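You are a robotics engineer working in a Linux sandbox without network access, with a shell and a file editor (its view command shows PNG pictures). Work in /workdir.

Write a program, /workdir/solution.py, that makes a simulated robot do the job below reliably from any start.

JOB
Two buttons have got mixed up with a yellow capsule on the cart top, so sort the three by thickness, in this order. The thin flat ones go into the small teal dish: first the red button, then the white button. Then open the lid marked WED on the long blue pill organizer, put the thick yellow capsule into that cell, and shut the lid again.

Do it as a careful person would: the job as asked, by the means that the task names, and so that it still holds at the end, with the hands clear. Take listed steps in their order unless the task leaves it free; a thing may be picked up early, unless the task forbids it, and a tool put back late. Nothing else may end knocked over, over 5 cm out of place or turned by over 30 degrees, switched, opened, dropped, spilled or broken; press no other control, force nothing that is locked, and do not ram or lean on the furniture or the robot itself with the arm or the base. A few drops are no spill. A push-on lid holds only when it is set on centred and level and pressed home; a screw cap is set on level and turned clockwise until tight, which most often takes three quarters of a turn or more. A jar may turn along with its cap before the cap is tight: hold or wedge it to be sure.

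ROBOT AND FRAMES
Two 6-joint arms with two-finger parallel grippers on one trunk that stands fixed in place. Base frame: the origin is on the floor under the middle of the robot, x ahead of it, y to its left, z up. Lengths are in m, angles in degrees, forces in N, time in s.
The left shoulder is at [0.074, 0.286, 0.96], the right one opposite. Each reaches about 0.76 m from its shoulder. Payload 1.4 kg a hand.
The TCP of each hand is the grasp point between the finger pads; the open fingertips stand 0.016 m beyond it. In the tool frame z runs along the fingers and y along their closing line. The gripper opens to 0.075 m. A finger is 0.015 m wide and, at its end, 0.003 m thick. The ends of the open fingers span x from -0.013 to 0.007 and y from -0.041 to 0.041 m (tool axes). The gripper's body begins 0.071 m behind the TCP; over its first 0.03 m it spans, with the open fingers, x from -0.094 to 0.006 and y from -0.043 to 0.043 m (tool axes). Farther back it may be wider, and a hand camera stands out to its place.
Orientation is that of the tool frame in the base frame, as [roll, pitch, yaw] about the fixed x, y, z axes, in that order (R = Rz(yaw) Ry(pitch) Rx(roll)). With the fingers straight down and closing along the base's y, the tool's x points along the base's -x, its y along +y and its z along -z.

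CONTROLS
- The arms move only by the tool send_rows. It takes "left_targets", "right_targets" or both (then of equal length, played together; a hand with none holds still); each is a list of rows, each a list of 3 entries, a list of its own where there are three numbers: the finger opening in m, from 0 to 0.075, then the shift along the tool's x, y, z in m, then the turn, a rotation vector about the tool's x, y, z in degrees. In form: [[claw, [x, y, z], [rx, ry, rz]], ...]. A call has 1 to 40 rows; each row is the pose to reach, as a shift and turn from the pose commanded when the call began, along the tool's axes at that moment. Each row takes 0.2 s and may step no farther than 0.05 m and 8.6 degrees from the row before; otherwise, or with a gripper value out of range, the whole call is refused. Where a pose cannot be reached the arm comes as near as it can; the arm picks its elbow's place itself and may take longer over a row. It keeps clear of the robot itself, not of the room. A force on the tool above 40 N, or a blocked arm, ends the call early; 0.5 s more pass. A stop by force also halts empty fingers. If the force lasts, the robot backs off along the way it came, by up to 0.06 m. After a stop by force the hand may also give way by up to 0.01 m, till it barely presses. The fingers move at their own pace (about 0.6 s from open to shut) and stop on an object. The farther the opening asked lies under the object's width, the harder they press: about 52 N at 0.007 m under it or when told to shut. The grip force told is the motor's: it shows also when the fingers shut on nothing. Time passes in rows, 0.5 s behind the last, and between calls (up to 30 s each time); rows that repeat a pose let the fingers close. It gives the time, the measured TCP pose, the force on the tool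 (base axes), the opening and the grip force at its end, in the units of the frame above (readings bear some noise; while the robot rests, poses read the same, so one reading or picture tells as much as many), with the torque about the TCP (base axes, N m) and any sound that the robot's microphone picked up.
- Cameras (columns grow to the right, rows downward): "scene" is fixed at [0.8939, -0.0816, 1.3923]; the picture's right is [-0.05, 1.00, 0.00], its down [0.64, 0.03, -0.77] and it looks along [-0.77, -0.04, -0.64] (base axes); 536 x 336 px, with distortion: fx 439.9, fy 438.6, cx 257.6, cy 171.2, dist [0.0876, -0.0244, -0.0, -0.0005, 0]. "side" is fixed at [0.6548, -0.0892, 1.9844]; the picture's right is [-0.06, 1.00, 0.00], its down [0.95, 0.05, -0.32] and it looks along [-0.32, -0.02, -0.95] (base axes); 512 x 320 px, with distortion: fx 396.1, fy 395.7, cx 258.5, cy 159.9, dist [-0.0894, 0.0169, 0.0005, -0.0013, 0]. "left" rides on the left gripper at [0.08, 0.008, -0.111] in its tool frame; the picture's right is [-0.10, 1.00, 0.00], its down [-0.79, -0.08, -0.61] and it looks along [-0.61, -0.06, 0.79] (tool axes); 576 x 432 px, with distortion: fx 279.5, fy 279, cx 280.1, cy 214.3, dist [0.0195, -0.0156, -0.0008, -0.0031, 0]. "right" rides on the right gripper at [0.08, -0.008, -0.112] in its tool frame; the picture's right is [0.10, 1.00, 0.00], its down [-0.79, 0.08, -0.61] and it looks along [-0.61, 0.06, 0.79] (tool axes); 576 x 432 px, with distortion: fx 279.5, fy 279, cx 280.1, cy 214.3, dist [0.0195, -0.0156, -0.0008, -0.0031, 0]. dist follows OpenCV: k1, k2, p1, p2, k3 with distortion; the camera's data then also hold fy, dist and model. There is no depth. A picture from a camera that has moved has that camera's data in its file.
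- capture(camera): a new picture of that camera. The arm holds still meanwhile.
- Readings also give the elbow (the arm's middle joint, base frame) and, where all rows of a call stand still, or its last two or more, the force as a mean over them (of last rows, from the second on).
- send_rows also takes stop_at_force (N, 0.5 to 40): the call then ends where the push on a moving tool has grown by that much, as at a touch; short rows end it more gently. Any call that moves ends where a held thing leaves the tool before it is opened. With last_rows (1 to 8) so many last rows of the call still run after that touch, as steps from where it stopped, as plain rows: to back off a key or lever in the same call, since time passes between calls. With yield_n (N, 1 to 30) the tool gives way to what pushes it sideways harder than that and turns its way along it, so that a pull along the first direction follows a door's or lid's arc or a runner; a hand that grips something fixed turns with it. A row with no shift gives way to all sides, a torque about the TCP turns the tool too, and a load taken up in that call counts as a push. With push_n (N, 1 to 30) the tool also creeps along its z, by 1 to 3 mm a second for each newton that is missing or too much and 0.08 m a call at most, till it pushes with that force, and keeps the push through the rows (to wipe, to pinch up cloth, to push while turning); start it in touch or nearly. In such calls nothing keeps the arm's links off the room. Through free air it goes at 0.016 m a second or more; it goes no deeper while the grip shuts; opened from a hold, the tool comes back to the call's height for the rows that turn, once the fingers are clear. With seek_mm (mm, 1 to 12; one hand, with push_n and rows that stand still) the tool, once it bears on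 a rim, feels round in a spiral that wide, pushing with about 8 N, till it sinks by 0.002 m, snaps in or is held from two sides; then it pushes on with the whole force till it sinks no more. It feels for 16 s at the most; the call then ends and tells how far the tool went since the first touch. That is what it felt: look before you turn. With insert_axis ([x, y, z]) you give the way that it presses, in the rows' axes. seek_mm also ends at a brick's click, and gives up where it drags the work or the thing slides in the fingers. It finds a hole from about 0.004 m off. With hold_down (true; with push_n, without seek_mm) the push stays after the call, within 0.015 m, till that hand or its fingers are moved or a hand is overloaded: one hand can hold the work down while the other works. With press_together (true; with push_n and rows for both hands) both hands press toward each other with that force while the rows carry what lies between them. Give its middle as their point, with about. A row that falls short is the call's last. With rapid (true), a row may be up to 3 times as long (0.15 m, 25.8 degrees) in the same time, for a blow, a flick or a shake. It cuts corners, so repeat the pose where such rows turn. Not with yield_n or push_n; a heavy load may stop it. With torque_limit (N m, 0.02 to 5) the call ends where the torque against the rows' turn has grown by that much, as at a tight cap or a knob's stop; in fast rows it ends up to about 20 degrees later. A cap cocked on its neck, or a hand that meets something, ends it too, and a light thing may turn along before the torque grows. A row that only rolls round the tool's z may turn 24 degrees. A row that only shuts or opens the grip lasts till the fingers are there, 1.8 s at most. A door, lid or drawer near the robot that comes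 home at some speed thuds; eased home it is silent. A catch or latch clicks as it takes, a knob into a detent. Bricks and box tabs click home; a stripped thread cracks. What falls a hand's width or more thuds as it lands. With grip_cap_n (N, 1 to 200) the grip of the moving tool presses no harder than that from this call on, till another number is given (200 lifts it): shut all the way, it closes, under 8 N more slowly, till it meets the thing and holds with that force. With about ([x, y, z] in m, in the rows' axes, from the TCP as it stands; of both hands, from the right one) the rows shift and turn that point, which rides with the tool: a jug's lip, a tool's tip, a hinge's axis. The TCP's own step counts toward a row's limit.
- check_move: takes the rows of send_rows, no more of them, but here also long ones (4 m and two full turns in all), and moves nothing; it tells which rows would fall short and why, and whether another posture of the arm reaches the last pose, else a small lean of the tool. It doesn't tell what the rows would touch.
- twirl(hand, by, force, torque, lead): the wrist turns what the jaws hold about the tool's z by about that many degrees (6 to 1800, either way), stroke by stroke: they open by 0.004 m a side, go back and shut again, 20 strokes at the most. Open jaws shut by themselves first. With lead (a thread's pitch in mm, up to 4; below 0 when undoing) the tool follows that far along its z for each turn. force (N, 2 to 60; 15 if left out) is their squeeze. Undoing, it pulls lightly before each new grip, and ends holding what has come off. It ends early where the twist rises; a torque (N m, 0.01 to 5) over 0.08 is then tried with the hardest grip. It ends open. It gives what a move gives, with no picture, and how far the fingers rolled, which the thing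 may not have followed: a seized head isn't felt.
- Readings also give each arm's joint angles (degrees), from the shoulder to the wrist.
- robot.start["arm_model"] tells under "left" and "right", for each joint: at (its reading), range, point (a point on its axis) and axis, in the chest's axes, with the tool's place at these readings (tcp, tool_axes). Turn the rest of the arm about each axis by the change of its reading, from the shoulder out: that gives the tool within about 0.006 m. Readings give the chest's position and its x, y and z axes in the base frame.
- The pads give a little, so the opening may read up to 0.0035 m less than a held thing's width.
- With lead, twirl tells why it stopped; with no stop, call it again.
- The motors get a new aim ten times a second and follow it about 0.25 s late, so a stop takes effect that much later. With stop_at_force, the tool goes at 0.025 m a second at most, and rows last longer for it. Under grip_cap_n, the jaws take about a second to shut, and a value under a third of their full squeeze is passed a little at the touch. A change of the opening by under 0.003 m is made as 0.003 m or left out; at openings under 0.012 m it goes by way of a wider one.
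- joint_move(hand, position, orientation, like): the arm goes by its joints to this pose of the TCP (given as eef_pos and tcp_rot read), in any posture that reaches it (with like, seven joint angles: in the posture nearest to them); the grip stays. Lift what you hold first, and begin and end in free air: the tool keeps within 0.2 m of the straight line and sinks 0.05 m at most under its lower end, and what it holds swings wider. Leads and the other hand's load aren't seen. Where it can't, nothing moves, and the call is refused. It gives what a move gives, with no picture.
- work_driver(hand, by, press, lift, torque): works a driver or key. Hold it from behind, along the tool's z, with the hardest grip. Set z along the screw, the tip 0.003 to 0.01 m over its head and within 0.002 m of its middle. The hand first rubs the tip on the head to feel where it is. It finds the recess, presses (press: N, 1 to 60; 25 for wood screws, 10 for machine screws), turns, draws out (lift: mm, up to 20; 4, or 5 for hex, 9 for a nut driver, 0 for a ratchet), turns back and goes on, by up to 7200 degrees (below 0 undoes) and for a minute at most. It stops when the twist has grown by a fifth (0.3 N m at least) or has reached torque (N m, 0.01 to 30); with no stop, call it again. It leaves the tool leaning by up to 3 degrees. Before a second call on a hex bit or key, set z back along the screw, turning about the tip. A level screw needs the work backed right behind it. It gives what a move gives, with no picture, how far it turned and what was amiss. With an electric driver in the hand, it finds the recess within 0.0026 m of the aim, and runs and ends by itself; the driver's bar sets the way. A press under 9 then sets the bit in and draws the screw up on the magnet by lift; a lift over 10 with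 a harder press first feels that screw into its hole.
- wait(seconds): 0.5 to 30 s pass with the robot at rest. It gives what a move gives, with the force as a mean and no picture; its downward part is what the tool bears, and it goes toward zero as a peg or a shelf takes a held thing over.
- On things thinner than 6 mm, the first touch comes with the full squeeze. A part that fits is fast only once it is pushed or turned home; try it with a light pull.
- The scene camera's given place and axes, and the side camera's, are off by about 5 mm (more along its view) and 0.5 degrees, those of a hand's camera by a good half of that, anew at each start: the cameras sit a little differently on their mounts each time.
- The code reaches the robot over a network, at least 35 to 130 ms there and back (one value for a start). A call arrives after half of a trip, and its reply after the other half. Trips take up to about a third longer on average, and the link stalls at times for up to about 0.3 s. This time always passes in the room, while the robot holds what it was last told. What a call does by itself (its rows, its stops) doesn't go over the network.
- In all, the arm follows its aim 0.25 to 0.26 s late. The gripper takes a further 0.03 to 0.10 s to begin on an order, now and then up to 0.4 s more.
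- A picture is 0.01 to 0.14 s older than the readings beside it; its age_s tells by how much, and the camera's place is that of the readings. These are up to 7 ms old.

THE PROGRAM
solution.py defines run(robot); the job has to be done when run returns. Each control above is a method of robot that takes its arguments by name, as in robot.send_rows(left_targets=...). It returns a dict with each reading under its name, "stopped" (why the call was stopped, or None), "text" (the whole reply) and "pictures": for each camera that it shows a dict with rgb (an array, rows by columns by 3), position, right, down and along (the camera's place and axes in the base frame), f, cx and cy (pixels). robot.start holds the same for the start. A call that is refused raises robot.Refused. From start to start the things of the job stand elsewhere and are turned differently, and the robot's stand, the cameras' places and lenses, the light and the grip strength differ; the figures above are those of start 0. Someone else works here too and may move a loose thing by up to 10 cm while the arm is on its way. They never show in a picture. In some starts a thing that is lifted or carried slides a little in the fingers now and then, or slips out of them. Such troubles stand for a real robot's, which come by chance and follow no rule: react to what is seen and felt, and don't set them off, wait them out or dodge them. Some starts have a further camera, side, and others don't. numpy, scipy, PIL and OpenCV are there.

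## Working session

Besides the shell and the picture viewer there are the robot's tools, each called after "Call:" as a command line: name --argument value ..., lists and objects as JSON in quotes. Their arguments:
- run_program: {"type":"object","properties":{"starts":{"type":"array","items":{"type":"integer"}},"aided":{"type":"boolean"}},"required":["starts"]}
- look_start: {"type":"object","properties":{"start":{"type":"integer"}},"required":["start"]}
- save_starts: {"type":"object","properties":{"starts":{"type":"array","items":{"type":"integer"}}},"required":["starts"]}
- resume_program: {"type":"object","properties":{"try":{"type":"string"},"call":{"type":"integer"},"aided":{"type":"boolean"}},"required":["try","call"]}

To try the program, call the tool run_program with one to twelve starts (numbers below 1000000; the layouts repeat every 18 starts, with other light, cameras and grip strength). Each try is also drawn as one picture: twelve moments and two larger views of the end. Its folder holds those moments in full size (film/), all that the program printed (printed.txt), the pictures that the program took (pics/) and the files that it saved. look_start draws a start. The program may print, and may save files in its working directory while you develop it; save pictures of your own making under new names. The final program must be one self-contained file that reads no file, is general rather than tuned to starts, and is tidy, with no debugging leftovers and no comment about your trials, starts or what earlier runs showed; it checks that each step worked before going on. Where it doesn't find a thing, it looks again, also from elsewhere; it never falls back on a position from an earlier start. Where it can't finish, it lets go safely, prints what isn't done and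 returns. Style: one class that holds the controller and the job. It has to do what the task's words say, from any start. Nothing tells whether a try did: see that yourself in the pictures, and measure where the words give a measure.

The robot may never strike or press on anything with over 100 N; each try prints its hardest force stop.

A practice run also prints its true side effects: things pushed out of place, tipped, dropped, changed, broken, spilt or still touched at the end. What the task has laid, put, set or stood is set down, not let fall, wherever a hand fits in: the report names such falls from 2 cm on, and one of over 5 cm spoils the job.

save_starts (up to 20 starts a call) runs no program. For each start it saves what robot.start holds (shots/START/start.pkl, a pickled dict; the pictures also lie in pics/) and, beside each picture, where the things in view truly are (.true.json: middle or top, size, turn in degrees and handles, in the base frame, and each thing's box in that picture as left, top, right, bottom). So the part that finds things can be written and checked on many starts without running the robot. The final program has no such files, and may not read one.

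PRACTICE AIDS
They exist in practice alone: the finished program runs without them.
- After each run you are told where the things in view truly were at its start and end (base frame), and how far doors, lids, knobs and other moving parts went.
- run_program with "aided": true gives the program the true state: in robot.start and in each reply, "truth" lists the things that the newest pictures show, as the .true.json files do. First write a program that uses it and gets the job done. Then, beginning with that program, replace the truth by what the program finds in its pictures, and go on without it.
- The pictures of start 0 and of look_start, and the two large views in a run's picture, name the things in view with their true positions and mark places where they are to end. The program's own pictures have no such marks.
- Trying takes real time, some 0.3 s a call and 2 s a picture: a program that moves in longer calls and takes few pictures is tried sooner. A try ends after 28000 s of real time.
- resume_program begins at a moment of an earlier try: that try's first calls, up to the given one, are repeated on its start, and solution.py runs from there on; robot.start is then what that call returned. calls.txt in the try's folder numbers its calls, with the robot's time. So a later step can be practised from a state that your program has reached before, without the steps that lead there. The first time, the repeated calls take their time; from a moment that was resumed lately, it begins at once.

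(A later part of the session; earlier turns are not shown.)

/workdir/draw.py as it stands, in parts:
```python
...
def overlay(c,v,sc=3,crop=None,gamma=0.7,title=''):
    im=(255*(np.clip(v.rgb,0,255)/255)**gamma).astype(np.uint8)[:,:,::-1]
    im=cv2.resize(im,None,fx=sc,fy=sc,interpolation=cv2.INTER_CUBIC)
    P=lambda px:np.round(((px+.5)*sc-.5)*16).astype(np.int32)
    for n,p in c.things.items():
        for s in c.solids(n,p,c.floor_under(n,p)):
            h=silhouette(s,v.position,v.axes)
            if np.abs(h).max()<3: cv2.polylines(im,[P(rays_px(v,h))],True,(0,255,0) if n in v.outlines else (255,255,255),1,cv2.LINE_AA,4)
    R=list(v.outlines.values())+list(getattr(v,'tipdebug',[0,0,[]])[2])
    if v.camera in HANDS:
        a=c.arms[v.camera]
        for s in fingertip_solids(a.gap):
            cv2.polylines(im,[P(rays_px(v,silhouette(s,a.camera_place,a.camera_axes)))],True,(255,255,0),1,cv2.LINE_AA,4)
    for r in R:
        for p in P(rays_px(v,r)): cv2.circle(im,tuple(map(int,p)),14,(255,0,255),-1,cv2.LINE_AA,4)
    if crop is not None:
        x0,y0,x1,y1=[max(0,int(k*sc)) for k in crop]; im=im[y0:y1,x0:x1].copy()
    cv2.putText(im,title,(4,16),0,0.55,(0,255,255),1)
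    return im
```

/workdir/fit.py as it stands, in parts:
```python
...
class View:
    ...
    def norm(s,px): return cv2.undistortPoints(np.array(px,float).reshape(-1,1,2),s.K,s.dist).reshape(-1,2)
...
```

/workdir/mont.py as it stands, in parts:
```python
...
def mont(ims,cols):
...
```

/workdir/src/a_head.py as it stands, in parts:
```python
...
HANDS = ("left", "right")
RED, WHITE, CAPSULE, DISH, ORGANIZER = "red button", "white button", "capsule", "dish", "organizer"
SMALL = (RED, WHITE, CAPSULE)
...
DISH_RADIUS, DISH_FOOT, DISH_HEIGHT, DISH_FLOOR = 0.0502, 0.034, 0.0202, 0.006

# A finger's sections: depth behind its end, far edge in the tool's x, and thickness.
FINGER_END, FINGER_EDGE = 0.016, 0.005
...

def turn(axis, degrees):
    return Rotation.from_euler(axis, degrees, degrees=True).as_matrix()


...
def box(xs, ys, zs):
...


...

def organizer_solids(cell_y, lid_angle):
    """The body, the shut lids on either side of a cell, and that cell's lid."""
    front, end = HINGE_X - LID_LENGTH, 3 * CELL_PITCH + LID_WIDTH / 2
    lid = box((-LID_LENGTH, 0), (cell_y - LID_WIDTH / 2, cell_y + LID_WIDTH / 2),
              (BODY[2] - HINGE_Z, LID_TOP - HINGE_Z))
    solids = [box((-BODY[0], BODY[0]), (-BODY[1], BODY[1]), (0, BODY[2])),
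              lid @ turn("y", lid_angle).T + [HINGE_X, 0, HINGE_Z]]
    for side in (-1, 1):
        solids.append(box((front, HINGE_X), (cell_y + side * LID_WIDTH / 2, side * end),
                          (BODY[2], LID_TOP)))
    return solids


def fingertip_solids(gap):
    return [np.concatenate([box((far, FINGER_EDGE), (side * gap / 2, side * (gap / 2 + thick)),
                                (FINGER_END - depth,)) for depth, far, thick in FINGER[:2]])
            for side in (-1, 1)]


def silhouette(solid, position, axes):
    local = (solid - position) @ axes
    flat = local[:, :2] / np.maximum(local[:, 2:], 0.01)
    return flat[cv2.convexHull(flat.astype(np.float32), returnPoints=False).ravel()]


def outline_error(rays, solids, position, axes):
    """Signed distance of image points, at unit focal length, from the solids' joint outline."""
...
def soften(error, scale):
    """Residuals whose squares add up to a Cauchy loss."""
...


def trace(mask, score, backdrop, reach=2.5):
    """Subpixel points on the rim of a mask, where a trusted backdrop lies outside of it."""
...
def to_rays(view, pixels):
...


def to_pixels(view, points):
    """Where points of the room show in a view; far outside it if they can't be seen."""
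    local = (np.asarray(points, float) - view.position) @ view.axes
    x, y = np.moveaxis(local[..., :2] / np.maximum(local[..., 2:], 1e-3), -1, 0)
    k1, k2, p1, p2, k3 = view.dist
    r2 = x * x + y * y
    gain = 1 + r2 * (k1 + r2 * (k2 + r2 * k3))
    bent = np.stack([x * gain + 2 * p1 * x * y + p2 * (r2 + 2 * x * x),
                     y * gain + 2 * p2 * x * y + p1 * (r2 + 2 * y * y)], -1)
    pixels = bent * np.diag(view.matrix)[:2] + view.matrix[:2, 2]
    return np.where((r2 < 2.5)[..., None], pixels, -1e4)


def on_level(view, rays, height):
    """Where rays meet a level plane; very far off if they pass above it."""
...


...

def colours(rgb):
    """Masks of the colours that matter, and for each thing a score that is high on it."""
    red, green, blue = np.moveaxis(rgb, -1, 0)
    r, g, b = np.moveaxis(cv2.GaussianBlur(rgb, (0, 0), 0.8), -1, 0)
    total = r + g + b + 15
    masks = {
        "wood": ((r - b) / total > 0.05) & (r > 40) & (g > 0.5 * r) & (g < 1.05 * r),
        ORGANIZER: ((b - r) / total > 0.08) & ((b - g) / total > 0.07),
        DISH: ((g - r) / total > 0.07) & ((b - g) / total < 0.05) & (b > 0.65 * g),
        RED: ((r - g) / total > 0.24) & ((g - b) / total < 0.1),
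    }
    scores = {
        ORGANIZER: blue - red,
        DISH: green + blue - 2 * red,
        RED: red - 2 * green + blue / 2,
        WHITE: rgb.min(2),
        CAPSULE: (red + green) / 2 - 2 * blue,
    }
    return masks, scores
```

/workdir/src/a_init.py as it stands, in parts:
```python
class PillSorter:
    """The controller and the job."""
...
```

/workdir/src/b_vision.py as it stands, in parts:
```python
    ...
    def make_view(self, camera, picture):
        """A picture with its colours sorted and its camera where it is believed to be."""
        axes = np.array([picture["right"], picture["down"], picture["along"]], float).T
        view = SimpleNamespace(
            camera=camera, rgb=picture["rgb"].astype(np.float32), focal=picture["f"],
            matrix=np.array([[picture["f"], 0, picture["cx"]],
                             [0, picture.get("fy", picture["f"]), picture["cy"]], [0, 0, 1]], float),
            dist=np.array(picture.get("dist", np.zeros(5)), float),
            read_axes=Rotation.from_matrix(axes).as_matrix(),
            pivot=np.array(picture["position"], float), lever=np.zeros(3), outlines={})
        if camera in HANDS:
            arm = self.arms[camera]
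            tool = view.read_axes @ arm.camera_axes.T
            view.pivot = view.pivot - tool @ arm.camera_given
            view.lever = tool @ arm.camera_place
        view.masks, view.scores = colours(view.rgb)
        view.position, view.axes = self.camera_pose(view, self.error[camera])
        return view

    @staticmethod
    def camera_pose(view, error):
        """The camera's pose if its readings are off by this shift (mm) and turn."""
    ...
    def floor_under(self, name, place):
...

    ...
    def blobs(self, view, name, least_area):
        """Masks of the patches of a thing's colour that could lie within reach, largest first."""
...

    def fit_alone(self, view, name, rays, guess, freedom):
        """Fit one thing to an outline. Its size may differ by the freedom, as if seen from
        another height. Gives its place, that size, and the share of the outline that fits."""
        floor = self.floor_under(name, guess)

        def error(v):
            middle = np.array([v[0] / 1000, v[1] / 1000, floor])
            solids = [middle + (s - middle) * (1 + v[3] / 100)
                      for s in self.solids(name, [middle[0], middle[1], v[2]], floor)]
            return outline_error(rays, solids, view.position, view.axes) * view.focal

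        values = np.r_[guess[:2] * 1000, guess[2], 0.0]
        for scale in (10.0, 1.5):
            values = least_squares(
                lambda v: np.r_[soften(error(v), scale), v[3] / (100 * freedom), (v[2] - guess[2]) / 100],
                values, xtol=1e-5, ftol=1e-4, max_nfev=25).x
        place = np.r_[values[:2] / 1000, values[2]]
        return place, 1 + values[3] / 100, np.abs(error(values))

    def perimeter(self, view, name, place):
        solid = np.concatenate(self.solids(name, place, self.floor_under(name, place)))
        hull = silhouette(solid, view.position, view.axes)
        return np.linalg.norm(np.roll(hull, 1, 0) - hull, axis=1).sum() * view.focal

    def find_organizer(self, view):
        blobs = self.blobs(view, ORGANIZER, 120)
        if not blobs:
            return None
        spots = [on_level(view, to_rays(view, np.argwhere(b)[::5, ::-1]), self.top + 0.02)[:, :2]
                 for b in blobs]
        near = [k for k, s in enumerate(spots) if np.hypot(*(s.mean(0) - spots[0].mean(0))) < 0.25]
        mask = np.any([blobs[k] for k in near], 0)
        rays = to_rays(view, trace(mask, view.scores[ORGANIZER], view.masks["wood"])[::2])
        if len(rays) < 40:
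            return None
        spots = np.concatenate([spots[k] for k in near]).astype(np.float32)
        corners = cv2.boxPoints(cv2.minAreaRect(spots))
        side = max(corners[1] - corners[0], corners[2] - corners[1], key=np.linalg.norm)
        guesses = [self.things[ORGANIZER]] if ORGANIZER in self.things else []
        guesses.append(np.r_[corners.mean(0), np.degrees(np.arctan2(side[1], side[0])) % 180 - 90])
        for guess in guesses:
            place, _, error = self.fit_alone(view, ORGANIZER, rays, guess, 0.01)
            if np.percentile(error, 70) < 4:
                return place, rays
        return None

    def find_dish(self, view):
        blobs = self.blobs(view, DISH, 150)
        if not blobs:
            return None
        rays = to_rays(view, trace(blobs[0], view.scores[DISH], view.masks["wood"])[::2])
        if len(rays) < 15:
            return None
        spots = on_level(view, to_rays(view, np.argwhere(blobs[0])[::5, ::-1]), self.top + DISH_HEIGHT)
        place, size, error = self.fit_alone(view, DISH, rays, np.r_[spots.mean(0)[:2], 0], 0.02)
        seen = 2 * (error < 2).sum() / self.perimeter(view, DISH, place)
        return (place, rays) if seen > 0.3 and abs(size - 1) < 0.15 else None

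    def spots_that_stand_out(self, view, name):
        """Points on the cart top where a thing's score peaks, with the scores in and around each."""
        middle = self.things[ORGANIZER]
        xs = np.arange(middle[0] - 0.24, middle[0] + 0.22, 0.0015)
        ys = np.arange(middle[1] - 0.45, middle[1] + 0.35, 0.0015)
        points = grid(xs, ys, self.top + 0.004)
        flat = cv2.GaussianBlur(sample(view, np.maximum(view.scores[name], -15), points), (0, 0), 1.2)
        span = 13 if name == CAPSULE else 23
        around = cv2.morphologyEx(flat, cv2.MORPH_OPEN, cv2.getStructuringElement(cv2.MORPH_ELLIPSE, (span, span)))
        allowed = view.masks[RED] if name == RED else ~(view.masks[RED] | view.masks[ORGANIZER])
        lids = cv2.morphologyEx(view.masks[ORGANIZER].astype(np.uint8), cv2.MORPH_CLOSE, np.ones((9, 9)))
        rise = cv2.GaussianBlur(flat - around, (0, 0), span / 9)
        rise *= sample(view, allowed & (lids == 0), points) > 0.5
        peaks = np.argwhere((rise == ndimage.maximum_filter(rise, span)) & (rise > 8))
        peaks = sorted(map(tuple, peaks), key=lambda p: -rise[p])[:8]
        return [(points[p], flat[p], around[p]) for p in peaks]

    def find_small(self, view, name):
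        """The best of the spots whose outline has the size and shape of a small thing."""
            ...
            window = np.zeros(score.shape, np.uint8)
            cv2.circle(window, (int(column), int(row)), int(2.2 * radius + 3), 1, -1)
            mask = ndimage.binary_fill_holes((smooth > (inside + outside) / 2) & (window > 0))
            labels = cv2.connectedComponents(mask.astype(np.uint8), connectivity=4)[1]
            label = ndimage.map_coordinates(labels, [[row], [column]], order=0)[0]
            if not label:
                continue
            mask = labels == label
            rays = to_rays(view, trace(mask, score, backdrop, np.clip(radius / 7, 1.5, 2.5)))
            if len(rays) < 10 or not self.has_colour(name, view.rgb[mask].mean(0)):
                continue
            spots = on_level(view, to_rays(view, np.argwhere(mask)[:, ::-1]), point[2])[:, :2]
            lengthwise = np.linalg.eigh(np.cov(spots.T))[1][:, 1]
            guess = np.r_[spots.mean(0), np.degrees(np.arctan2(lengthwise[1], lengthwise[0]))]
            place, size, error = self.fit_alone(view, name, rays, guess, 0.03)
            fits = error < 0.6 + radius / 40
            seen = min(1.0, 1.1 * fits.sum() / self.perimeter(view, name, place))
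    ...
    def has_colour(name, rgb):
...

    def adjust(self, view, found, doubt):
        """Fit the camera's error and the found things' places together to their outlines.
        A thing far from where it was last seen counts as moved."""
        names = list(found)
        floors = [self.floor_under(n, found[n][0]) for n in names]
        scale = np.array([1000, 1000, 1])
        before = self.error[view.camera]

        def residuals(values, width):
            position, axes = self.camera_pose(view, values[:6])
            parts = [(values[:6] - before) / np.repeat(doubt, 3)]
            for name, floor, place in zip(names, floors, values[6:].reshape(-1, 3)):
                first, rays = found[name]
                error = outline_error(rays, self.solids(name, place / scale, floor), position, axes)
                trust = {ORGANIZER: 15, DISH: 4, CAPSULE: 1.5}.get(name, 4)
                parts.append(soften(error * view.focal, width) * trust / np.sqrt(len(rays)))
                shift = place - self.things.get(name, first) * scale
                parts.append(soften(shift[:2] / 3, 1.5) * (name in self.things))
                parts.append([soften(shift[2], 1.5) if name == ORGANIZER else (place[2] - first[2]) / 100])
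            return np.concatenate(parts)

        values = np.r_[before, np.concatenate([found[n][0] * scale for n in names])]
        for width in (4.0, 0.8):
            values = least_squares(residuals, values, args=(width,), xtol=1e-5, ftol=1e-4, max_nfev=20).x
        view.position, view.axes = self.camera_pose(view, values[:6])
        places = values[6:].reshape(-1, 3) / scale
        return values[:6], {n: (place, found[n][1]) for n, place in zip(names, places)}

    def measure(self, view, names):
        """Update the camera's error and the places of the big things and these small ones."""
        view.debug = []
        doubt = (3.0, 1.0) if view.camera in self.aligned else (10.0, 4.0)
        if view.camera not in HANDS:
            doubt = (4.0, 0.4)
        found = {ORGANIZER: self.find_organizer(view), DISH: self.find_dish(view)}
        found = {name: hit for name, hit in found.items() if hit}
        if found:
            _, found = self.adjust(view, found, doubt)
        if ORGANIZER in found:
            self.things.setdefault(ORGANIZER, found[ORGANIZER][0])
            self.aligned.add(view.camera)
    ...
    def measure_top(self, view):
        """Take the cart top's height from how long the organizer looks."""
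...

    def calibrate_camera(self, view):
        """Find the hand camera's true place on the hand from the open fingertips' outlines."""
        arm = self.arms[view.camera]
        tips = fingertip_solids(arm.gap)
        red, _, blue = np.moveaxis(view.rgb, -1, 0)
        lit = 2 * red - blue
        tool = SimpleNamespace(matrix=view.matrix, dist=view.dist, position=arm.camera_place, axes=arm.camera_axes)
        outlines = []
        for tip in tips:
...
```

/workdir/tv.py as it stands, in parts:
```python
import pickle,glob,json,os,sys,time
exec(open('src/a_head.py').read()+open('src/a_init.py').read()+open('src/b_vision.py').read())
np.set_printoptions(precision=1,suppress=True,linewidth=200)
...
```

```bash
cd /workdir && python3 - <<'EOF'
import re
s=open('src/a_head.py').read()
a=s.index("# A finger's sections"); b=s.index("def turn(")
s=s[:a]+'''# A finger's sections: place along the tool's z, its two edges in x, and its thickness.
FINGER = ((0.016, -0.0057, 0.0052, 0.0026), (-0.006, -0.028, 0.0037, 0.0079),
          (-0.024, -0.045, 0.005, 0.013), (-0.054, -0.075, 0.006, 0.023), (-0.071, -0.094, 0.006, 0.023))
FINGER_END = FINGER[0][0]


'''+s[b:]
a=s.index("def fingertip_solids"); b=s.index("def silhouette(")
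s=s[:a]+'''def finger_solids(gap, sections):
    return [np.concatenate([box((far, near), (side * gap / 2, side * (gap / 2 + thick)), (z,))
                            for z, far, near, thick in sections]) for side in (-1, 1)]


'''+s[b:]
a=s.index("def colours(")
s=s[:a]+'''def colours(rgb):
    """Masks of the colours that matter, and for each thing a score that is high on it."""
    red, green, blue = np.moveaxis(rgb, -1, 0)
    r, g, b = np.moveaxis(cv2.GaussianBlur(rgb, (0, 0), 0.8), -1, 0)
    total = r + g + b + 15
    masks = {
        "wood": ((r - b) / total > 0.05) & (r > 40) & (g > 0.5 * r) & (g < 1.05 * r) & (g > b),
        "bluish": (b - g) / total > -0.012,
        ORGANIZER: ((b - r) / total > 0.08) & ((b - g) / total > 0.06),
        DISH: ((g - r) / total > 0.07) & ((b - g) / total < 0.05) & (b > 0.65 * g),
        RED: ((r - g) / total > 0.24) & ((g - b) / total < 0.1),
    }
    near_wood = masks["wood"] & (cv2.blur(masks[ORGANIZER].astype(np.float32), (121, 121)) > 0.001)
    warmth = np.median(((r + g) / 2 / (b + 1))[near_wood]) if near_wood.any() else 2.0
    scores = {
        ORGANIZER: blue - red,
        DISH: green + blue - 2 * red,
        RED: red - 2 * green + blue,
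        WHITE: rgb.min(2),
        CAPSULE: (red + green) / 2 - 0.75 * warmth * blue,
    }
    return masks, scores
'''
open('src/a_head.py','w').write(s)

s=open('src/b_vision.py').read()
s=s.replace('''        view.masks, view.scores = colours(view.rgb)
''','''        view.masks, view.scores = colours(view.rgb)
        view.clear = ~self.own_fingers(view)
''')
s=s.replace('''    @staticmethod
    def camera_pose''','''    def own_fingers(self, view):
        """A generous mask of the gripper in its own camera's picture."""
        mask = np.zeros(view.rgb.shape[:2], np.uint8)
        if view.camera not in HANDS:
            return mask > 0
        arm, gap = self.arms[view.camera], self.reading[view.camera + "_finger_gap"]
        lens = SimpleNamespace(matrix=view.matrix, dist=view.dist, position=arm.camera_place, axes=arm.camera_axes)
        parts = finger_solids(gap, FINGER[:2]) + finger_solids(gap, FINGER[1:])
        for part in parts + [box((-0.094, 0.0), (-0.06, 0.06), (-0.071, -0.09))]:
            cv2.fillConvexPoly(mask, cv2.convexHull(to_pixels(lens, part).astype(np.int32)), 1)
        margin = 5 if arm.calibrated else 21
        return cv2.dilate(mask, np.ones((margin, margin))) > 0

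    @staticmethod
    def camera_pose''')
s=s.replace('''        mask = np.any([blobs[k] for k in near], 0)
        rays = to_rays(view, trace(mask, view.scores[ORGANIZER], view.masks["wood"])[::2])
''','''        core = np.any([blobs[k] for k in near], 0)
        reach = 0.025 * view.focal / np.linalg.norm(view.position - [*spots[0].mean(0), self.top])
        walls = view.masks["bluish"] & view.clear & ~view.masks[DISH] & ~view.masks[RED]
        walls &= ndimage.distance_transform_edt(~core) < reach
        mask = ndimage.binary_propagation(core, mask=core | ndimage.binary_opening(walls))
        rays = to_rays(view, trace(mask, view.scores[ORGANIZER], view.masks["wood"] & view.clear)[::2])
''')
s=s.replace("tips = fingertip_solids(arm.gap)","tips = finger_solids(arm.gap, FINGER[:2])")
s=s.replace('''        around = cv2.morphologyEx(flat, cv2.MORPH_OPEN, cv2.getStructuringElement(cv2.MORPH_ELLIPSE, (span, span)))
''','''        around = np.max([cv2.morphologyEx(flat, cv2.MORPH_OPEN, line) for line in LINES], 0)
''')
open('src/b_vision.py','w').write(s)
s=open('src/a_head.py').read()
s=s.replace('''def organizer_solids''','''LINES = [np.ones((1, 27), np.uint8), np.ones((27, 1), np.uint8), np.eye(21, dtype=np.uint8),
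         np.eye(21, dtype=np.uint8)[::-1].copy()]


def organizer_solids''').replace("}\n\n\nLINES","}\nLINES")
open('src/a_head.py','w').write(s)
s=open('draw.py').read().replace("fingertip_solids(a.gap)","finger_solids(a.gap,FINGER[:2])")
open('draw.py','w').write(s)
EOF
time python3 tv.py
```

```text
0 top 0.799 | s 19.5  2.0  2.0  3.5  1.5/  4 | r 19.3  2.8  2.0  2.1  2.2/  3 t | l 18.3  3.7  1.2  2.4  3.2/ -3 T 2.0s
1 top 0.794 | s  8.6  3.1  2.2  3.5  3.1/ -4 | r  7.6  2.6   --  3.7  1.8/  4 T | l  5.3   --  3.7  5.4  1.9/ -8 T 1.7s
2 top 0.789 | s 14.2  2.6  1.2  1.5  1.2/ -4 | r 15.1  1.3  1.5  2.0  0.9/-13 T | l 15.0  1.8  1.7  2.5  0.1/ -2 t 1.8s
3 top 0.799 | s  4.4  4.3  2.5  2.6  3.8/  9 | r  5.5  2.4  2.7  3.8   -- T | l  6.1   --   --  5.3  2.0/-69 T 1.8s
4 top 0.795 | s  9.5  1.9  2.5  3.8   -- | r  9.6  5.1   --  4.3  2.8/  5 t | l  7.2  1.5  1.0  3.3  1.6/ -1 t 1.7s
5 top 0.808 | s  9.2  0.5  1.7  1.5  4.0/-24 | r  6.9   --  1.7  0.9  2.7/ -7 t | l  7.9  3.2  2.6  3.0  1.3/ 11 t 1.8s
6 top 0.796 | s  5.8  1.2  0.3  1.5   -- | r   --   --   --   --   -- t | l  6.7  4.0  1.2  1.4  5.4/-12 t 1.5s
7 top 0.803 | s  4.5  2.0  1.9  2.6  5.1/ 14 | r  4.0 72.2  0.3  1.0   -- T | l  4.3  4.6  1.2  3.4   -- T 1.9s
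8 top 0.797 | s 13.8  1.3   --  4.4   -- | r 14.2   --  2.1  1.8  2.2/  6 t | l 14.2   --  2.1  2.6  2.7/  3 T 1.6s
9 top 0.796 | s  2.8  3.0  1.5  2.5  0.8/ -4 | r  3.1  3.7  1.1  2.7  1.5/  4 t | l  2.7  2.5  0.4  2.4  0.7/  2 t 2.2s
10 top 0.798 | s  1.8  1.9  1.4  1.4   -- | r  2.8  3.3   --  2.3  0.6/  5 t | l  2.4  2.8   --  2.7  0.8/  2 t 1.7s
11 top 0.806 | s  9.7  1.3   --  2.6  2.8/ -3 | r 11.7  2.7  1.7  1.9  0.8/-88 t | l 11.2  1.5  1.4  1.8  0.6/  1 t 2.1s
12 top 0.789 | s  6.8  1.3  0.6  2.4  3.7/ 14 | r  7.9  1.0   --  1.6  3.3/-19 t | l  8.8  2.0  3.1  3.8  1.6/ -5 t 2.1s
13 top 0.799 | s  7.4  2.1  1.9  2.1  0.3/-32 | r 31.7 23.1 30.3 25.2 24.8/ 30 T | l  9.9   --  8.2  5.5  5.1/ 19 T 2.0s
14 top 0.804 | s  4.9  1.0  2.7  2.4  1.0/ -3 | r  6.3  1.4  1.4  2.3  0.9/  1 t | l  6.7  2.3  2.3  4.0  1.3/ -6 T 2.0s
15 top 0.802 | s  5.3  1.5  2.5  3.0 310.0/ 51 | r  5.0  3.1   --  1.7   -- t | l  6.4  5.5   --  1.5  2.5/-13 t 2.0s
16 top 0.791 | s  3.2  0.7  0.4  1.5   -- | r  3.2  1.9  2.0  1.5  3.4/  5 T | l  3.1  1.5  2.3  3.4  1.4/  9 T 2.1s
17 top 0.793 | s  4.4  2.5   --  1.2 196.1/ 39 | r  5.2   --   --  1.8  1.6/  0 T | l  5.1   --  2.2  2.1  0.3/ -0 T 1.9s
100 top 0.813 | s  7.4  1.2  2.1  3.4   -- | r  8.2  1.4  0.6  2.0  1.6/  9 T | l  8.2  2.2   --  2.0  0.7/  3 t 2.2s
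101 top 0.799 | s  6.5  0.1  0.3  0.9  1.1/  2 | r  5.5  0.7  1.1  1.9  0.7/ -7 t | l  5.0  2.8  1.3  3.1  0.9/ -1 t 2.2s
102 top 0.796 | s  6.9  0.5   --  2.2  4.9/ -9 | r  8.1  0.6   --  2.1  3.1/ -7 t | l  7.9   --  1.4  2.7  3.5/-22 T 2.3s
103 top 0.794 | s  1.9  1.1  1.8  2.8  1.7/-16 | r  0.8  1.6  2.3  1.9   -- T | l  0.3  1.6   --  2.5  1.9/  6 T 1.9s
104 top 0.808 | s  9.8  0.9  2.1  2.5  0.8/  2 | r  8.2  1.0  1.4  2.1  1.1/ -2 t | l  6.4  2.2  2.5  2.9  2.9/-16 T 2.1s
105 top 0.802 | s 18.8  2.5  2.0  5.6  3.7/ -7 | r 18.9  3.9   --  2.3   -- t | l 18.2   --  1.9  0.6  2.0/-10 T 1.8s
106 top 0.800 | s  6.7  2.9   --  2.8  2.7/  1 | r  5.5   --   --  0.8  1.9/  2 t | l  4.1  2.5  1.8  3.2  1.0/ -7 t 2.1s
107 top 0.804 | s 11.7  2.8   --  2.6   -- | r 11.9  2.6  1.6  2.0  1.4/  1 t | l 12.1   --  3.1  3.5  2.5/ -2 t 2.0s
108 top 0.791 | s  4.5  1.0  2.4  3.1  3.2/-14 | r  2.8  1.2  1.0  1.1  0.8/  4 T | l  2.7  0.4  0.6  1.8  0.6/ -4 T 1.9s
109 top 0.805 | s  2.2  1.8  1.8  1.1  1.0/ -6 | r  2.8  1.4   --  2.6  1.5/  8 T | l  3.9   --  2.8  4.0  1.6/ -8 t 1.7s
110 top 0.793 | s 12.9  3.2  2.8  2.7   -- | r 13.2  4.2  1.1  1.8  1.5/-17 t | l 13.9   --  4.1   --   -- T 1.8s
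111 top 0.797 | s  6.9  1.9  2.7  3.1   -- | r  7.7  1.1  0.2  0.9   -- T | l  8.3   --   --  2.9  4.5/-17 T 1.8s
112 top 0.786 | s  5.5  3.7  2.9  3.9  3.7/-21 | r  4.8  4.8  0.9  2.9  1.9/  4 t | l  3.8  2.6  1.1  3.7   -- t 1.9s
113 top 0.801 | s 12.0  0.6  2.6  2.9  0.6/  2 | r  9.4   --  1.3  0.3  2.2/  4 t | l  9.1  3.3  1.9  2.2  1.9/  6 t 1.9s
114 top 0.804 | s  1.9  1.7   --  2.0  0.5/ -5 | r 73.8 70.8 65.5 73.6 73.6/  2 t | l  4.3  2.7  2.3  1.8  3.4/ -3 t 2.1s
115 top 0.793 | s  5.6  2.7  1.9  2.2  0.3/ -8 | r  6.5   --  1.0  2.6  2.0/ 18 T | l  7.7  5.7  2.8  5.4  1.6/  3 t 2.0s
116 top 0.806 | s  5.2  2.4  1.4  2.3  1.5/  1 | r  3.3   --  2.1  2.5  2.7/  7 T | l  2.6  5.1  2.9  3.2  2.0/  0 t 1.8s
117 top 0.810 | s  7.1  1.2  1.1  3.6  6.8/ 14 | r  8.5  1.8  1.8  4.0  4.5/ -7 t | l  7.7  3.0  0.8  5.0   -- t 1.8s
118 top 0.798 | s  2.6  1.1  1.4  2.0  1.2/ -2 | r  3.7  1.1   --  1.9  2.1/  1 t | l  3.9  1.1   --  3.2  2.1/ -2 t 1.6s
119 top 0.799 | s  7.4  0.7  0.9  2.1  2.0/  2 | r  8.4  2.3  1.3  2.7  0.9/ -8 t | l  8.6  2.0  1.6  3.1  1.5/  6 t 2.1s
120 top 0.806 | s  8.9  3.1   --  4.3  0.2/ -7 | r  8.7  3.9   --  1.6  0.8/ 77 t | l  6.4  2.4  2.0  1.3  2.2/ -6 T 2.3s
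121 top 0.791 | s  9.7  3.7  1.6  2.9  2.3/  4 | r 10.4  3.6  2.3  5.1  0.8/  2 T | l 10.6  3.4   --  7.1  1.4/  9 T 2.1s
122 top 0.795 | s  6.0  0.6  2.0  2.5  1.7/ -4 | r  7.2  0.8  0.8  1.5  1.3/ -2 t | l  7.8  1.5  1.4  2.6   -- T 2.0s
123 top 0.801 | s  7.7  0.8  2.3  2.6  1.0/  8 | r  8.5  2.4   --  2.0   -- t | l  6.4  1.8   --  0.8  1.8/-19 t 1.8s
124 top 0.797 | s  7.2  2.4  0.6  3.8   -- | r  7.7   --   --  1.4  1.3/  9 t | l  7.7  1.6  2.5  1.2  3.1/ -2 t 2.0s
125 top 0.801 | s 13.5  3.4   --  1.5   -- | r 13.3  3.3  0.8  0.8  1.9/ -1 t | l 12.8  2.6  1.5  1.3  1.7/ -2 t 2.0s
126 top 0.807 | s  2.6  1.5  2.9  3.1  0.9/-10 | r  2.0  1.9  0.3  0.6  0.7/  4 t | l  1.0  3.8  1.1  3.9  1.9/ -4 T 1.9s
127 top 0.795 | s 10.0  1.4  0.8  2.6  0.8/ -5 | r 11.3  2.8  2.9  5.2  1.5/  3 T | l 11.2   --  3.8  6.5  1.2/ -4 T 1.9s
128 top 0.804 | s 10.7  1.2  2.1  2.0   -- | r 10.3   --  0.9  1.4  3.6/-53 T | l 10.3   --  1.2   --  2.9/-15 T 1.7s
129 top 0.801 | s  2.5  1.9  1.6  1.0  6.2/ 45 | r  4.0  0.4  1.9  2.1  4.1/  4 t | l  4.3   --   --  2.9  3.9/  9 t 2.1s
130 top 0.795 | s 13.9  3.1  1.1  1.6  2.8/ -4 | r 14.7  2.1  2.0  5.1  3.1/  7 t | l 15.2  2.4  3.1  8.1  2.3/  2 t 2.2s
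131 top 0.798 | s  5.1  1.4  3.1  3.1  1.1/ -2 | r  7.2   --  1.9  1.2  3.1/  2 t | l  5.6  3.9  2.6  2.6  3.0/  0 t 2.0s
132 top 0.800 | s  0.3  1.1   --  1.0  2.0/ -7 | r  1.7  3.0  3.4  3.2  1.1/  2 t | l  0.8  2.3  2.3  2.5  0.4/  4 t 2.1s
133 top 0.799 | s  5.0  3.0  1.5  2.0  1.9/-24 | r  2.7   --  1.8  2.7  1.0/ 11 T | l  2.1  6.0  2.6  4.8  1.2/  1 t 2.1s
134 top 0.804 | s 10.2  1.4  1.6  2.0  1.5/  2 | r  8.5  3.3  1.4  1.7  1.8/ 11 T | l  8.0  4.9   --  1.6  0.8/  8 t 2.1s
135 top 0.799 | s 12.0  0.9  0.6  3.6  2.1/ -3 | r 11.5 34.5  1.6  3.6  1.1/ 13 t | l 11.8  2.1  0.2  3.3  0.4/  2 t 2.3s
136 top 0.804 | s  2.4  1.6  1.6  2.7  2.9/-20 | r  3.6  1.6  0.5  1.1  1.5/  0 t | l  3.8  2.7   --  1.8  1.9/-18 t 1.9s
137 top 0.799 | s  6.0  2.7   --  1.2  2.5/  4 | r  6.8  3.6  1.7  3.6  1.5/ -3 t | l  5.9  3.9  1.3  3.9  1.5/ -2 t 2.0s
138 top 0.798 | s 12.8  1.2   --  2.3  2.8/  9 | r 12.3  2.2   --  2.9  2.9/ 56 t | l 12.9  1.4   --  3.1  1.4/ -4 T 2.1s
139 top 0.806 | s 12.6  1.4  1.7  1.7  3.3/ -3 | r 14.4  2.1  1.1  3.1  2.8/  2 T | l 14.8  1.7   --  4.9  3.7/  4 t 2.0s
real	1m54.005s
user	1m48.346s
sys	0m5.317s
```

```bash
cd /workdir && cat > t.py <<'EOF'
__name__='x'
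exec(open('tv.py').read());exec(open('draw.py').read())
ims=[]
for a in sys.argv[1:]:
    s,cam=a.split(':')
    d=pickle.load(open(f'shots/{s}/start.pkl','rb'))
    c=PillSorter(SimpleNamespace(start=d))
    for k in range(2): c.measure_top(c.make_view('scene',d['pictures']['scene']))
    v=c.measure(c.make_view('scene',d['pictures']['scene']),SMALL)
    if cam!='scene': v=c.measure(c.make_view(cam,d['pictures'][cam]),SMALL)
    for x in v.debug: print(a,x[0],x[1]*[1000,1000,1],np.round(x[2:],2).tolist())
    ims.append(overlay(c,v,1.5,crop=(0,0,576,330) if cam!='scene' else None,title=a))
cv2.imwrite('view/a.png',mont(ims,2))
EOF
python3 t.py 13:right 114:right 7:right 135:right 102:scene 118:right
```

```text
13:right red button [ 419.9   42.1 -150.6] [0.98, 0.53, 1.0, 99.16]
13:right white button [363.1 -88.4  75.9] [0.99, 0.95, 1.0, 109.35]
13:right white button [527.5 -82.  171.1] [1.0, 0.05, 0.15, 133.57]
13:right white button [ 536.6 -142.    38.6] [1.0, 0.26, 0.67, 79.59]
13:right white button [ 460.4 -150.9 -124.6] [1.05, 0.56, 0.29, 50.64]
13:right white button [ 735.6 -182.5 -135.8] [1.0, 0.17, 0.42, 23.46]
13:right capsule [389.2 103.9  60.1] [0.99, 0.59, 0.64, 38.82]
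114:right red button [ 420.5  125.4 -109.6] [0.98, 0.43, 0.95, 111.64]
114:right white button [ 412.9   86.5 -167.6] [0.97, 0.69, 1.0, 136.0]
114:right white button [464.3  22.6 171.8] [0.99, 0.28, 0.55, 161.44]
114:right white button [ 306.5 -135.5   44.8] [0.96, 0.18, 0.27, 42.49]
114:right white button [ 510.2 -219.   189.9] [0.97, 0.16, 0.3, 33.23]
114:right capsule [ 376.3  270.4 -147.4] [0.98, 0.68, 0.81, 51.51]
7:right red button [378.5  11.4  61.7] [0.95, 0.88, 1.0, 151.67]
7:right white button [ 396.3  -71.1 -157.6] [0.99, 0.91, 1.0, 138.73]
7:right white button [ 562.2 -122.8  154.2] [0.99, 0.33, 0.67, 129.26]
7:right white button [ 507.1 -272.8  156. ] [0.99, 0.12, 0.31, 34.73]
7:right white button [ 377.6 -312.7   65.5] [0.92, 0.19, 0.29, 26.39]
7:right white button [ 304.  -186.4  163.6] [1.0, 0.17, 0.37, 37.41]
7:right capsule [ 386.4  180.5 -189.5] [0.99, 0.55, 0.46, 30.03]
7:right capsule [ 386.6  180.4 -190.7] [1.0, 0.58, 0.47, 25.32]
135:right red button [372.   81.2  61.1] [0.96, 0.89, 1.0, 141.91]
135:right white button [ 367.9 -100.2   45.1] [0.97, 0.94, 1.0, 115.89]
135:right white button [ 447.3 -102.2 -145.6] [1.0, 0.22, 0.59, 123.55]
135:right white button [ 500.7 -102.4  199.5] [1.0, 0.12, 0.38, 80.6]
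135:right white button [ 505.6 -162.1 -101.4] [1.0, 0.15, 0.32, 48.56]
135:right white button [ 384.5 -297.7  117.1] [0.93, 0.2, 0.32, 23.54]
135:right white button [383.9 336.1 115.4] [0.98, 0.18, 0.25, 21.31]
135:right capsule [ 361.1  165.7 -183.9] [0.98, 0.83, 0.94, 45.62]
102:scene red button [414.9  62.1  95.1] [1.0, 0.31, 1.0, 92.05]
102:scene white button [ 396.6  -44.8 -170.2] [0.97, 0.65, 0.92, 119.3]
102:scene white button [ 476.9 -135.8    5.5] [1.0, 0.16, 0.46, 73.73]
102:scene white button [ 555.6 -197.4   66.8] [1.0, 0.2, 0.44, 66.47]
102:scene white button [452.2 -85.2 -94.5] [1.03, 0.14, 0.16, 3.7]
102:scene white button [ 621.3 -233.3  126.8] [0.98, 0.37, 0.3, 18.26]
102:scene capsule [ 618.3 -373.2   33.5] [1.08, 0.46, 0.2, 53.23]
102:scene capsule [399.2 146.7 108.9] [0.97, 0.68, 0.88, 44.41]
118:right white button [366.2 -38.1  63.6] [0.99, 0.94, 1.0, 139.41]
118:right white button [ 418.7 -350.4   86.3] [0.92, 0.14, 0.22, 24.62]
118:right white button [ 313.6 -193.1  158.8] [0.97, 0.22, 0.3, 29.37]
118:right white button [ 361.5 -379.6  203.9] [0.82, 0.3, 0.41, 19.48]
118:right white button [ 490.  -121.5   69.2] [1.03, 0.22, 0.24, 28.95]
118:right capsule [383.6 165.8 163.5] [0.96, 0.81, 0.97, 37.65]
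```

View /workdir/view/a.png

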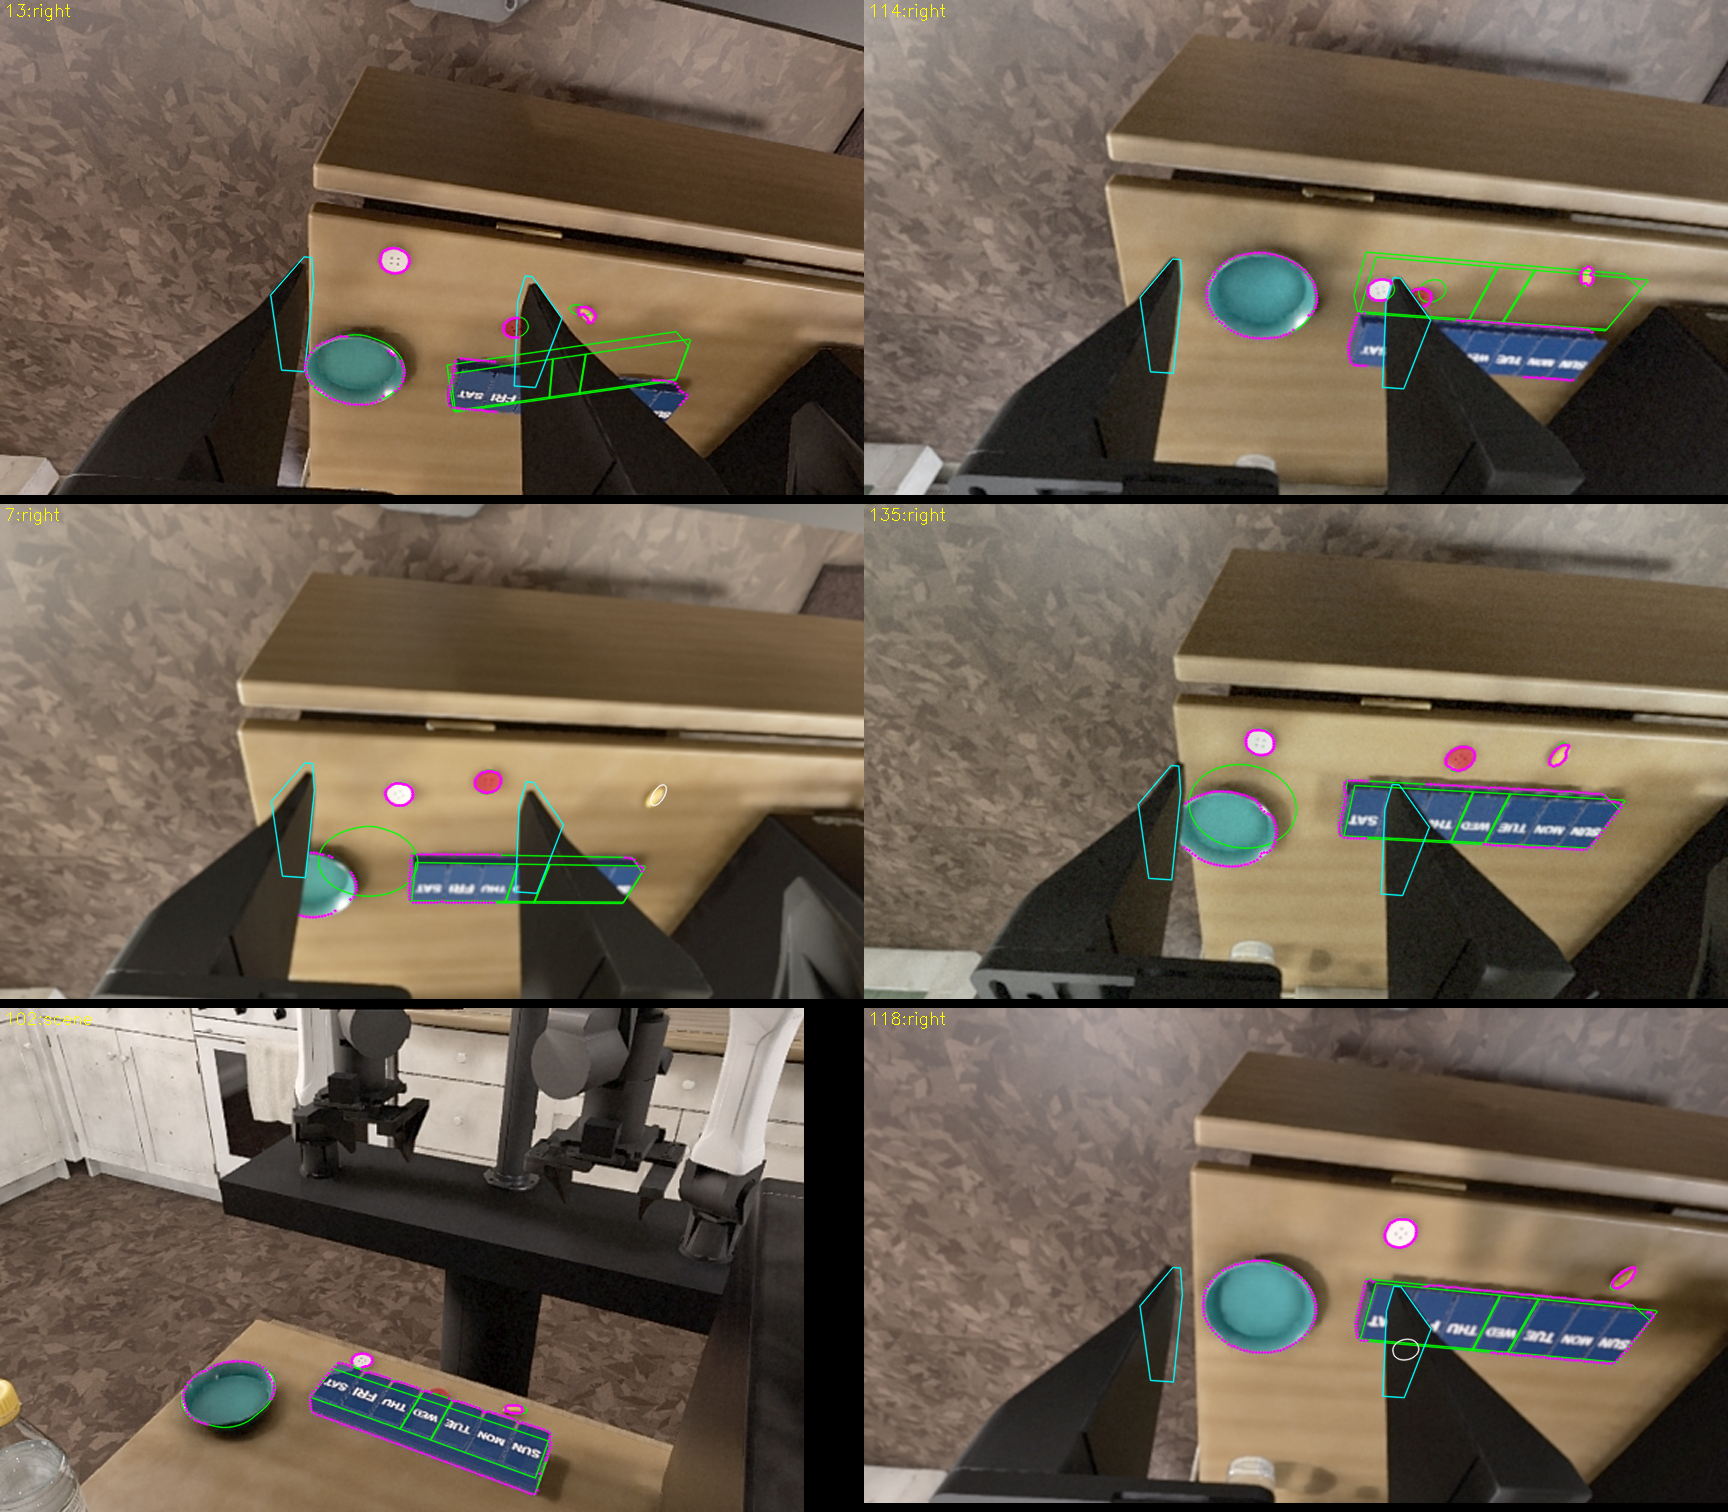

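```bash
cd /workdir && python3 - <<'EOF'
s=open('src/a_head.py').read()
s=s.replace('''def to_pixels(view''','''def evidence(view, rim, mask):
    """Rays through the rim of a thing, and a few through its inside."""
    inside = np.argwhere(ndimage.binary_erosion(mask))[:, ::-1]
    return to_rays(view, rim), to_rays(view, inside[::len(inside) // 40 + 1])


def misfit(view, seen, solids, position, axes):
    """Pixels by which a rim lies off the solids' outline, and by which an inside lies beyond it."""
    error = outline_error(np.concatenate(seen), solids, position, axes) * view.focal
    return error[:len(seen[0])], np.maximum(error[len(seen[0]):], 0)


def to_pixels(view''')
open('src/a_head.py','w').write(s)

s=open('src/b_vision.py').read()
a=s.index("    def fit_alone("); b=s.index("    def perimeter(")
s=s[:a]+'''    def fit_alone(self, view, name, seen, guess, freedom):
        """Fit one thing to what is seen of it. Its size may differ by the freedom, as if it lay
        at another height. Gives its place, that size, the rim's misfit and the fit's cost."""
        floor = self.floor_under(name, guess)

        def errors(values):
            middle = np.array([values[0] / 1000, values[1] / 1000, floor])
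            solids = [middle + (solid - middle) * (1 + values[3] / 100)
                      for solid in self.solids(name, [middle[0], middle[1], values[2]], floor)]
            return misfit(view, seen, solids, view.position, view.axes)

        def residuals(values, width):
            return np.r_[soften(np.concatenate(errors(values)), width),
                         values[3] / (100 * freedom), (values[2] - guess[2]) / 100]

        values = np.r_[guess[:2] * 1000, guess[2], 0.0]
        for width in (20.0, 1.5):
            fit = least_squares(residuals, values, args=(width,), xtol=1e-5, ftol=1e-4, max_nfev=25)
            values = fit.x
        return SimpleNamespace(place=np.r_[values[:2] / 1000, values[2]], size=1 + values[3] / 100,
                               seen=seen, error=np.abs(errors(values)[0]), cost=fit.cost)

'''+s[b:]
s=s.replace('''        rays = to_rays(view, trace(mask, view.scores[ORGANIZER], view.masks["wood"] & view.clear)[::2])
        if len(rays) < 40:
            return None
''','''        rim = trace(mask, view.scores[ORGANIZER], view.masks["wood"] & view.clear)[::2]
        if len(rim) < 40:
            return None
''')
s=s.replace('''        for guess in guesses:
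            place, _, error = self.fit_alone(view, ORGANIZER, rays, guess, 0.01)
            if np.percentile(error, 70) < 4:
                return place, rays
        return None
''','''        seen = evidence(view, rim, core)
        fit = min((self.fit_alone(view, ORGANIZER, seen, guess, 0.01) for guess in guesses), key=lambda f: f.cost)
        return fit if np.percentile(fit.error, 70) < 4 else None
''')
a=s.index('        rays = to_rays(view, trace(blobs[0]'); b=s.index("    def spots_that")
s=s[:a]+'''        rim = trace(blobs[0], view.scores[DISH], view.masks["wood"] & view.clear)[::2]
        if len(rim) < 15:
            return None
        seen = evidence(view, rim, blobs[0])
        guess = np.r_[on_level(view, seen[1], self.top + DISH_HEIGHT).mean(0)[:2], 0]
        fit = self.fit_alone(view, DISH, seen, guess, 0.02)
        share = 2 * (fit.error < 2).sum() / self.perimeter(view, DISH, fit.place)
        return fit if share > 0.3 and abs(fit.size - 1) < 0.15 else None

'''+s[b:]
a=s.index('            rays = to_rays(view, trace(mask, score, backdrop'); b=s.index("    @staticmethod\n    def has_colour")
s=s[:a]+'''            rim = trace(mask, score, backdrop, np.clip(radius / 7, 1.5, 2.5))
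            if len(rim) < 10 or not self.has_colour(name, view.rgb[mask].mean(0)):
                continue
            spots = on_level(view, to_rays(view, np.argwhere(mask)[:, ::-1]), point[2])[:, :2]
            lengthwise = np.linalg.eigh(np.cov(spots.T))[1][:, 1]
            guess = np.r_[spots.mean(0), np.degrees(np.arctan2(lengthwise[1], lengthwise[0]))]
            fit = self.fit_alone(view, name, evidence(view, rim, mask), guess, 0.03)
            good = fit.error < 0.6 + radius / 40
            share = min(1.0, 1.1 * good.sum() / self.perimeter(view, name, fit.place))
            merit = (inside - outside) * share * good.mean()
            if share > 0.42 and good.mean() > 0.6 and abs(fit.size - 1) < 0.15 and merit > best_merit:
                best, best_merit = fit, merit
            view.debug.append((name, fit.place, fit.size, share, good.mean(), inside - outside))
        return best

'''+s[b:]
a=s.index('    def adjust('); b=s.index("    def calibrate_camera")
s=s[:a]+'''    def adjust(self, view, found, doubt):
        """Fit the camera's error and the found things' places together to their outlines.
        A thing far from where it was last seen counts as moved."""
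        floors = [self.floor_under(name, fit.place) for name, fit in found.items()]
        scale = np.array([1000, 1000, 1])
        before = self.error[view.camera]

        def residuals(values, width):
            position, axes = self.camera_pose(view, values[:6])
            parts = [(values[:6] - before) / np.repeat(doubt, 3)]
            for (name, fit), floor, place in zip(found.items(), floors, values[6:].reshape(-1, 3)):
                error = misfit(view, fit.seen, self.solids(name, place / scale, floor), position, axes)
                trust = {ORGANIZER: 15, CAPSULE: 1.5}.get(name, 4)
                parts.append(soften(np.concatenate(error), width) * trust / np.sqrt(len(error[0])))
                shift = place - self.things.get(name, fit.place) * scale
                parts.append(soften(shift[:2] / 3, 1.5) * (name in self.things))
                parts.append([soften(shift[2], 1.5) if name == ORGANIZER else (place[2] - fit.place[2]) / 100])
            return np.concatenate(parts)

        values = np.r_[view.error, np.concatenate([fit.place * scale for fit in found.values()])]
        for width in (4.0, 0.8):
            values = least_squares(residuals, values, args=(width,), xtol=1e-5, ftol=1e-4, max_nfev=20).x
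        view.error = values[:6]
        view.position, view.axes = self.camera_pose(view, view.error)
        for fit, place in zip(found.values(), values[6:].reshape(-1, 3)):
            fit.place = place / scale

    def measure(self, view, names):
        """Update the camera's error and the places of the big things and these small ones."""
        view.debug = []
        doubt = (3.0, 1.0) if view.camera in self.aligned else (10.0, 4.0)
        if view.camera not in HANDS:
            doubt = (4.0, 0.4)
        found = {ORGANIZER: self.find_organizer(view), DISH: self.find_dish(view)}
        found = {name: fit for name, fit in found.items() if fit}
        if found:
            self.adjust(view, found, doubt)
        if ORGANIZER in found:
            self.things.setdefault(ORGANIZER, found[ORGANIZER].place)
            self.aligned.add(view.camera)
        if ORGANIZER in self.things:
            found.update({name: fit for name in names if (fit := self.find_small(view, name))})
        if found:
            self.adjust(view, found, doubt)
        self.error[view.camera], view.found = view.error, found
        self.things.update({name: fit.place for name, fit in found.items()})
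        return view

    def measure_top(self, view):
        """Take the cart top's height from how long the organizer looks."""
        fit = self.find_organizer(view)
        if fit:
            size = self.fit_alone(view, ORGANIZER, fit.seen, fit.place, 1.0).size
            self.top = view.position[2] - (view.position[2] - self.top) / size

'''+s[b:]
s=s.replace("lever=np.zeros(3), outlines={})","lever=np.zeros(3), error=self.error[camera], found={})")
open('src/b_vision.py','w').write(s)
for f in ('tv.py','draw.py'):
    s=open(f).read().replace('list(v.outlines.values())','[f.seen[0] for f in v.found.values()]').replace('v.outlines','v.found')
    open(f,'w').write(s)
EOF
(python3 tv.py > /tmp/tv.txt; awk '{bad=0; for(i=4;i<=NF;i++){split($i,a,"/"); if(a[1]+0>20 && $i!~/s$/) bad=1}; if(bad) print}' /tmp/tv.txt; tail -5 /tmp/tv.txt)
```

```text
15 top 0.802 | s  5.3  1.5  2.5  3.0 310.0/ 51 | r  5.0  3.3   --  1.7   -- t | l  6.4  5.4   --  1.4  2.4/-14 t 1.5s
17 top 0.793 | s  4.4  2.5   --  1.2 196.1/ 39 | r  5.2   --   --  1.8  1.6/  1 T | l  5.1   --  2.2  2.1  0.2/ -1 T 1.6s
112 top 0.786 | s  5.5  3.7  2.9  3.9  3.8/-21 | r  4.8  4.7  1.0  3.0  2.1/  2 t | l  6.7   -- 34.8 43.9   -- t 1.6s
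129 top 0.801 | s  2.5  1.9  1.6  1.0  6.2/ 46 | r  4.0  0.7  2.0  2.2  4.1/  2 t | l  4.3   --   --  3.1  2.7/ 11 t 1.7s
135 top 0.799 | s 12.0  0.9  0.6  3.6  2.1/ -2 | r 10.7  3.4  1.7  4.1  1.8/  6 t | l 11.9  1.4  0.3  3.3  0.7/  2 t 2.0s
136 top 0.804 | s  2.4  1.6  1.6  2.7  2.9/-20 | r  3.6  1.8  0.5  1.2  1.6/  0 t | l  3.9  2.5   --  1.9  0.5/  5 t 1.8s
137 top 0.799 | s  6.0  2.7   --  1.2  2.6/  4 | r  6.9  3.9  1.9  3.6  1.6/ -2 t | l  5.9  3.9  1.3  3.9  1.5/ -2 t 1.9s
138 top 0.798 | s 12.8  1.2   --  2.3  2.9/  9 | r 12.9  2.3   --  3.4  1.6/-12 t | l 12.9   --   --  4.6  0.9/ -2 T 1.8s
139 top 0.806 | s 12.6  1.4  1.7  1.7  3.3/ -3 | r 14.4  2.1  1.1  3.2  2.7/  1 T | l 14.7   --   --  4.8  2.7/  5 t 1.9s
```

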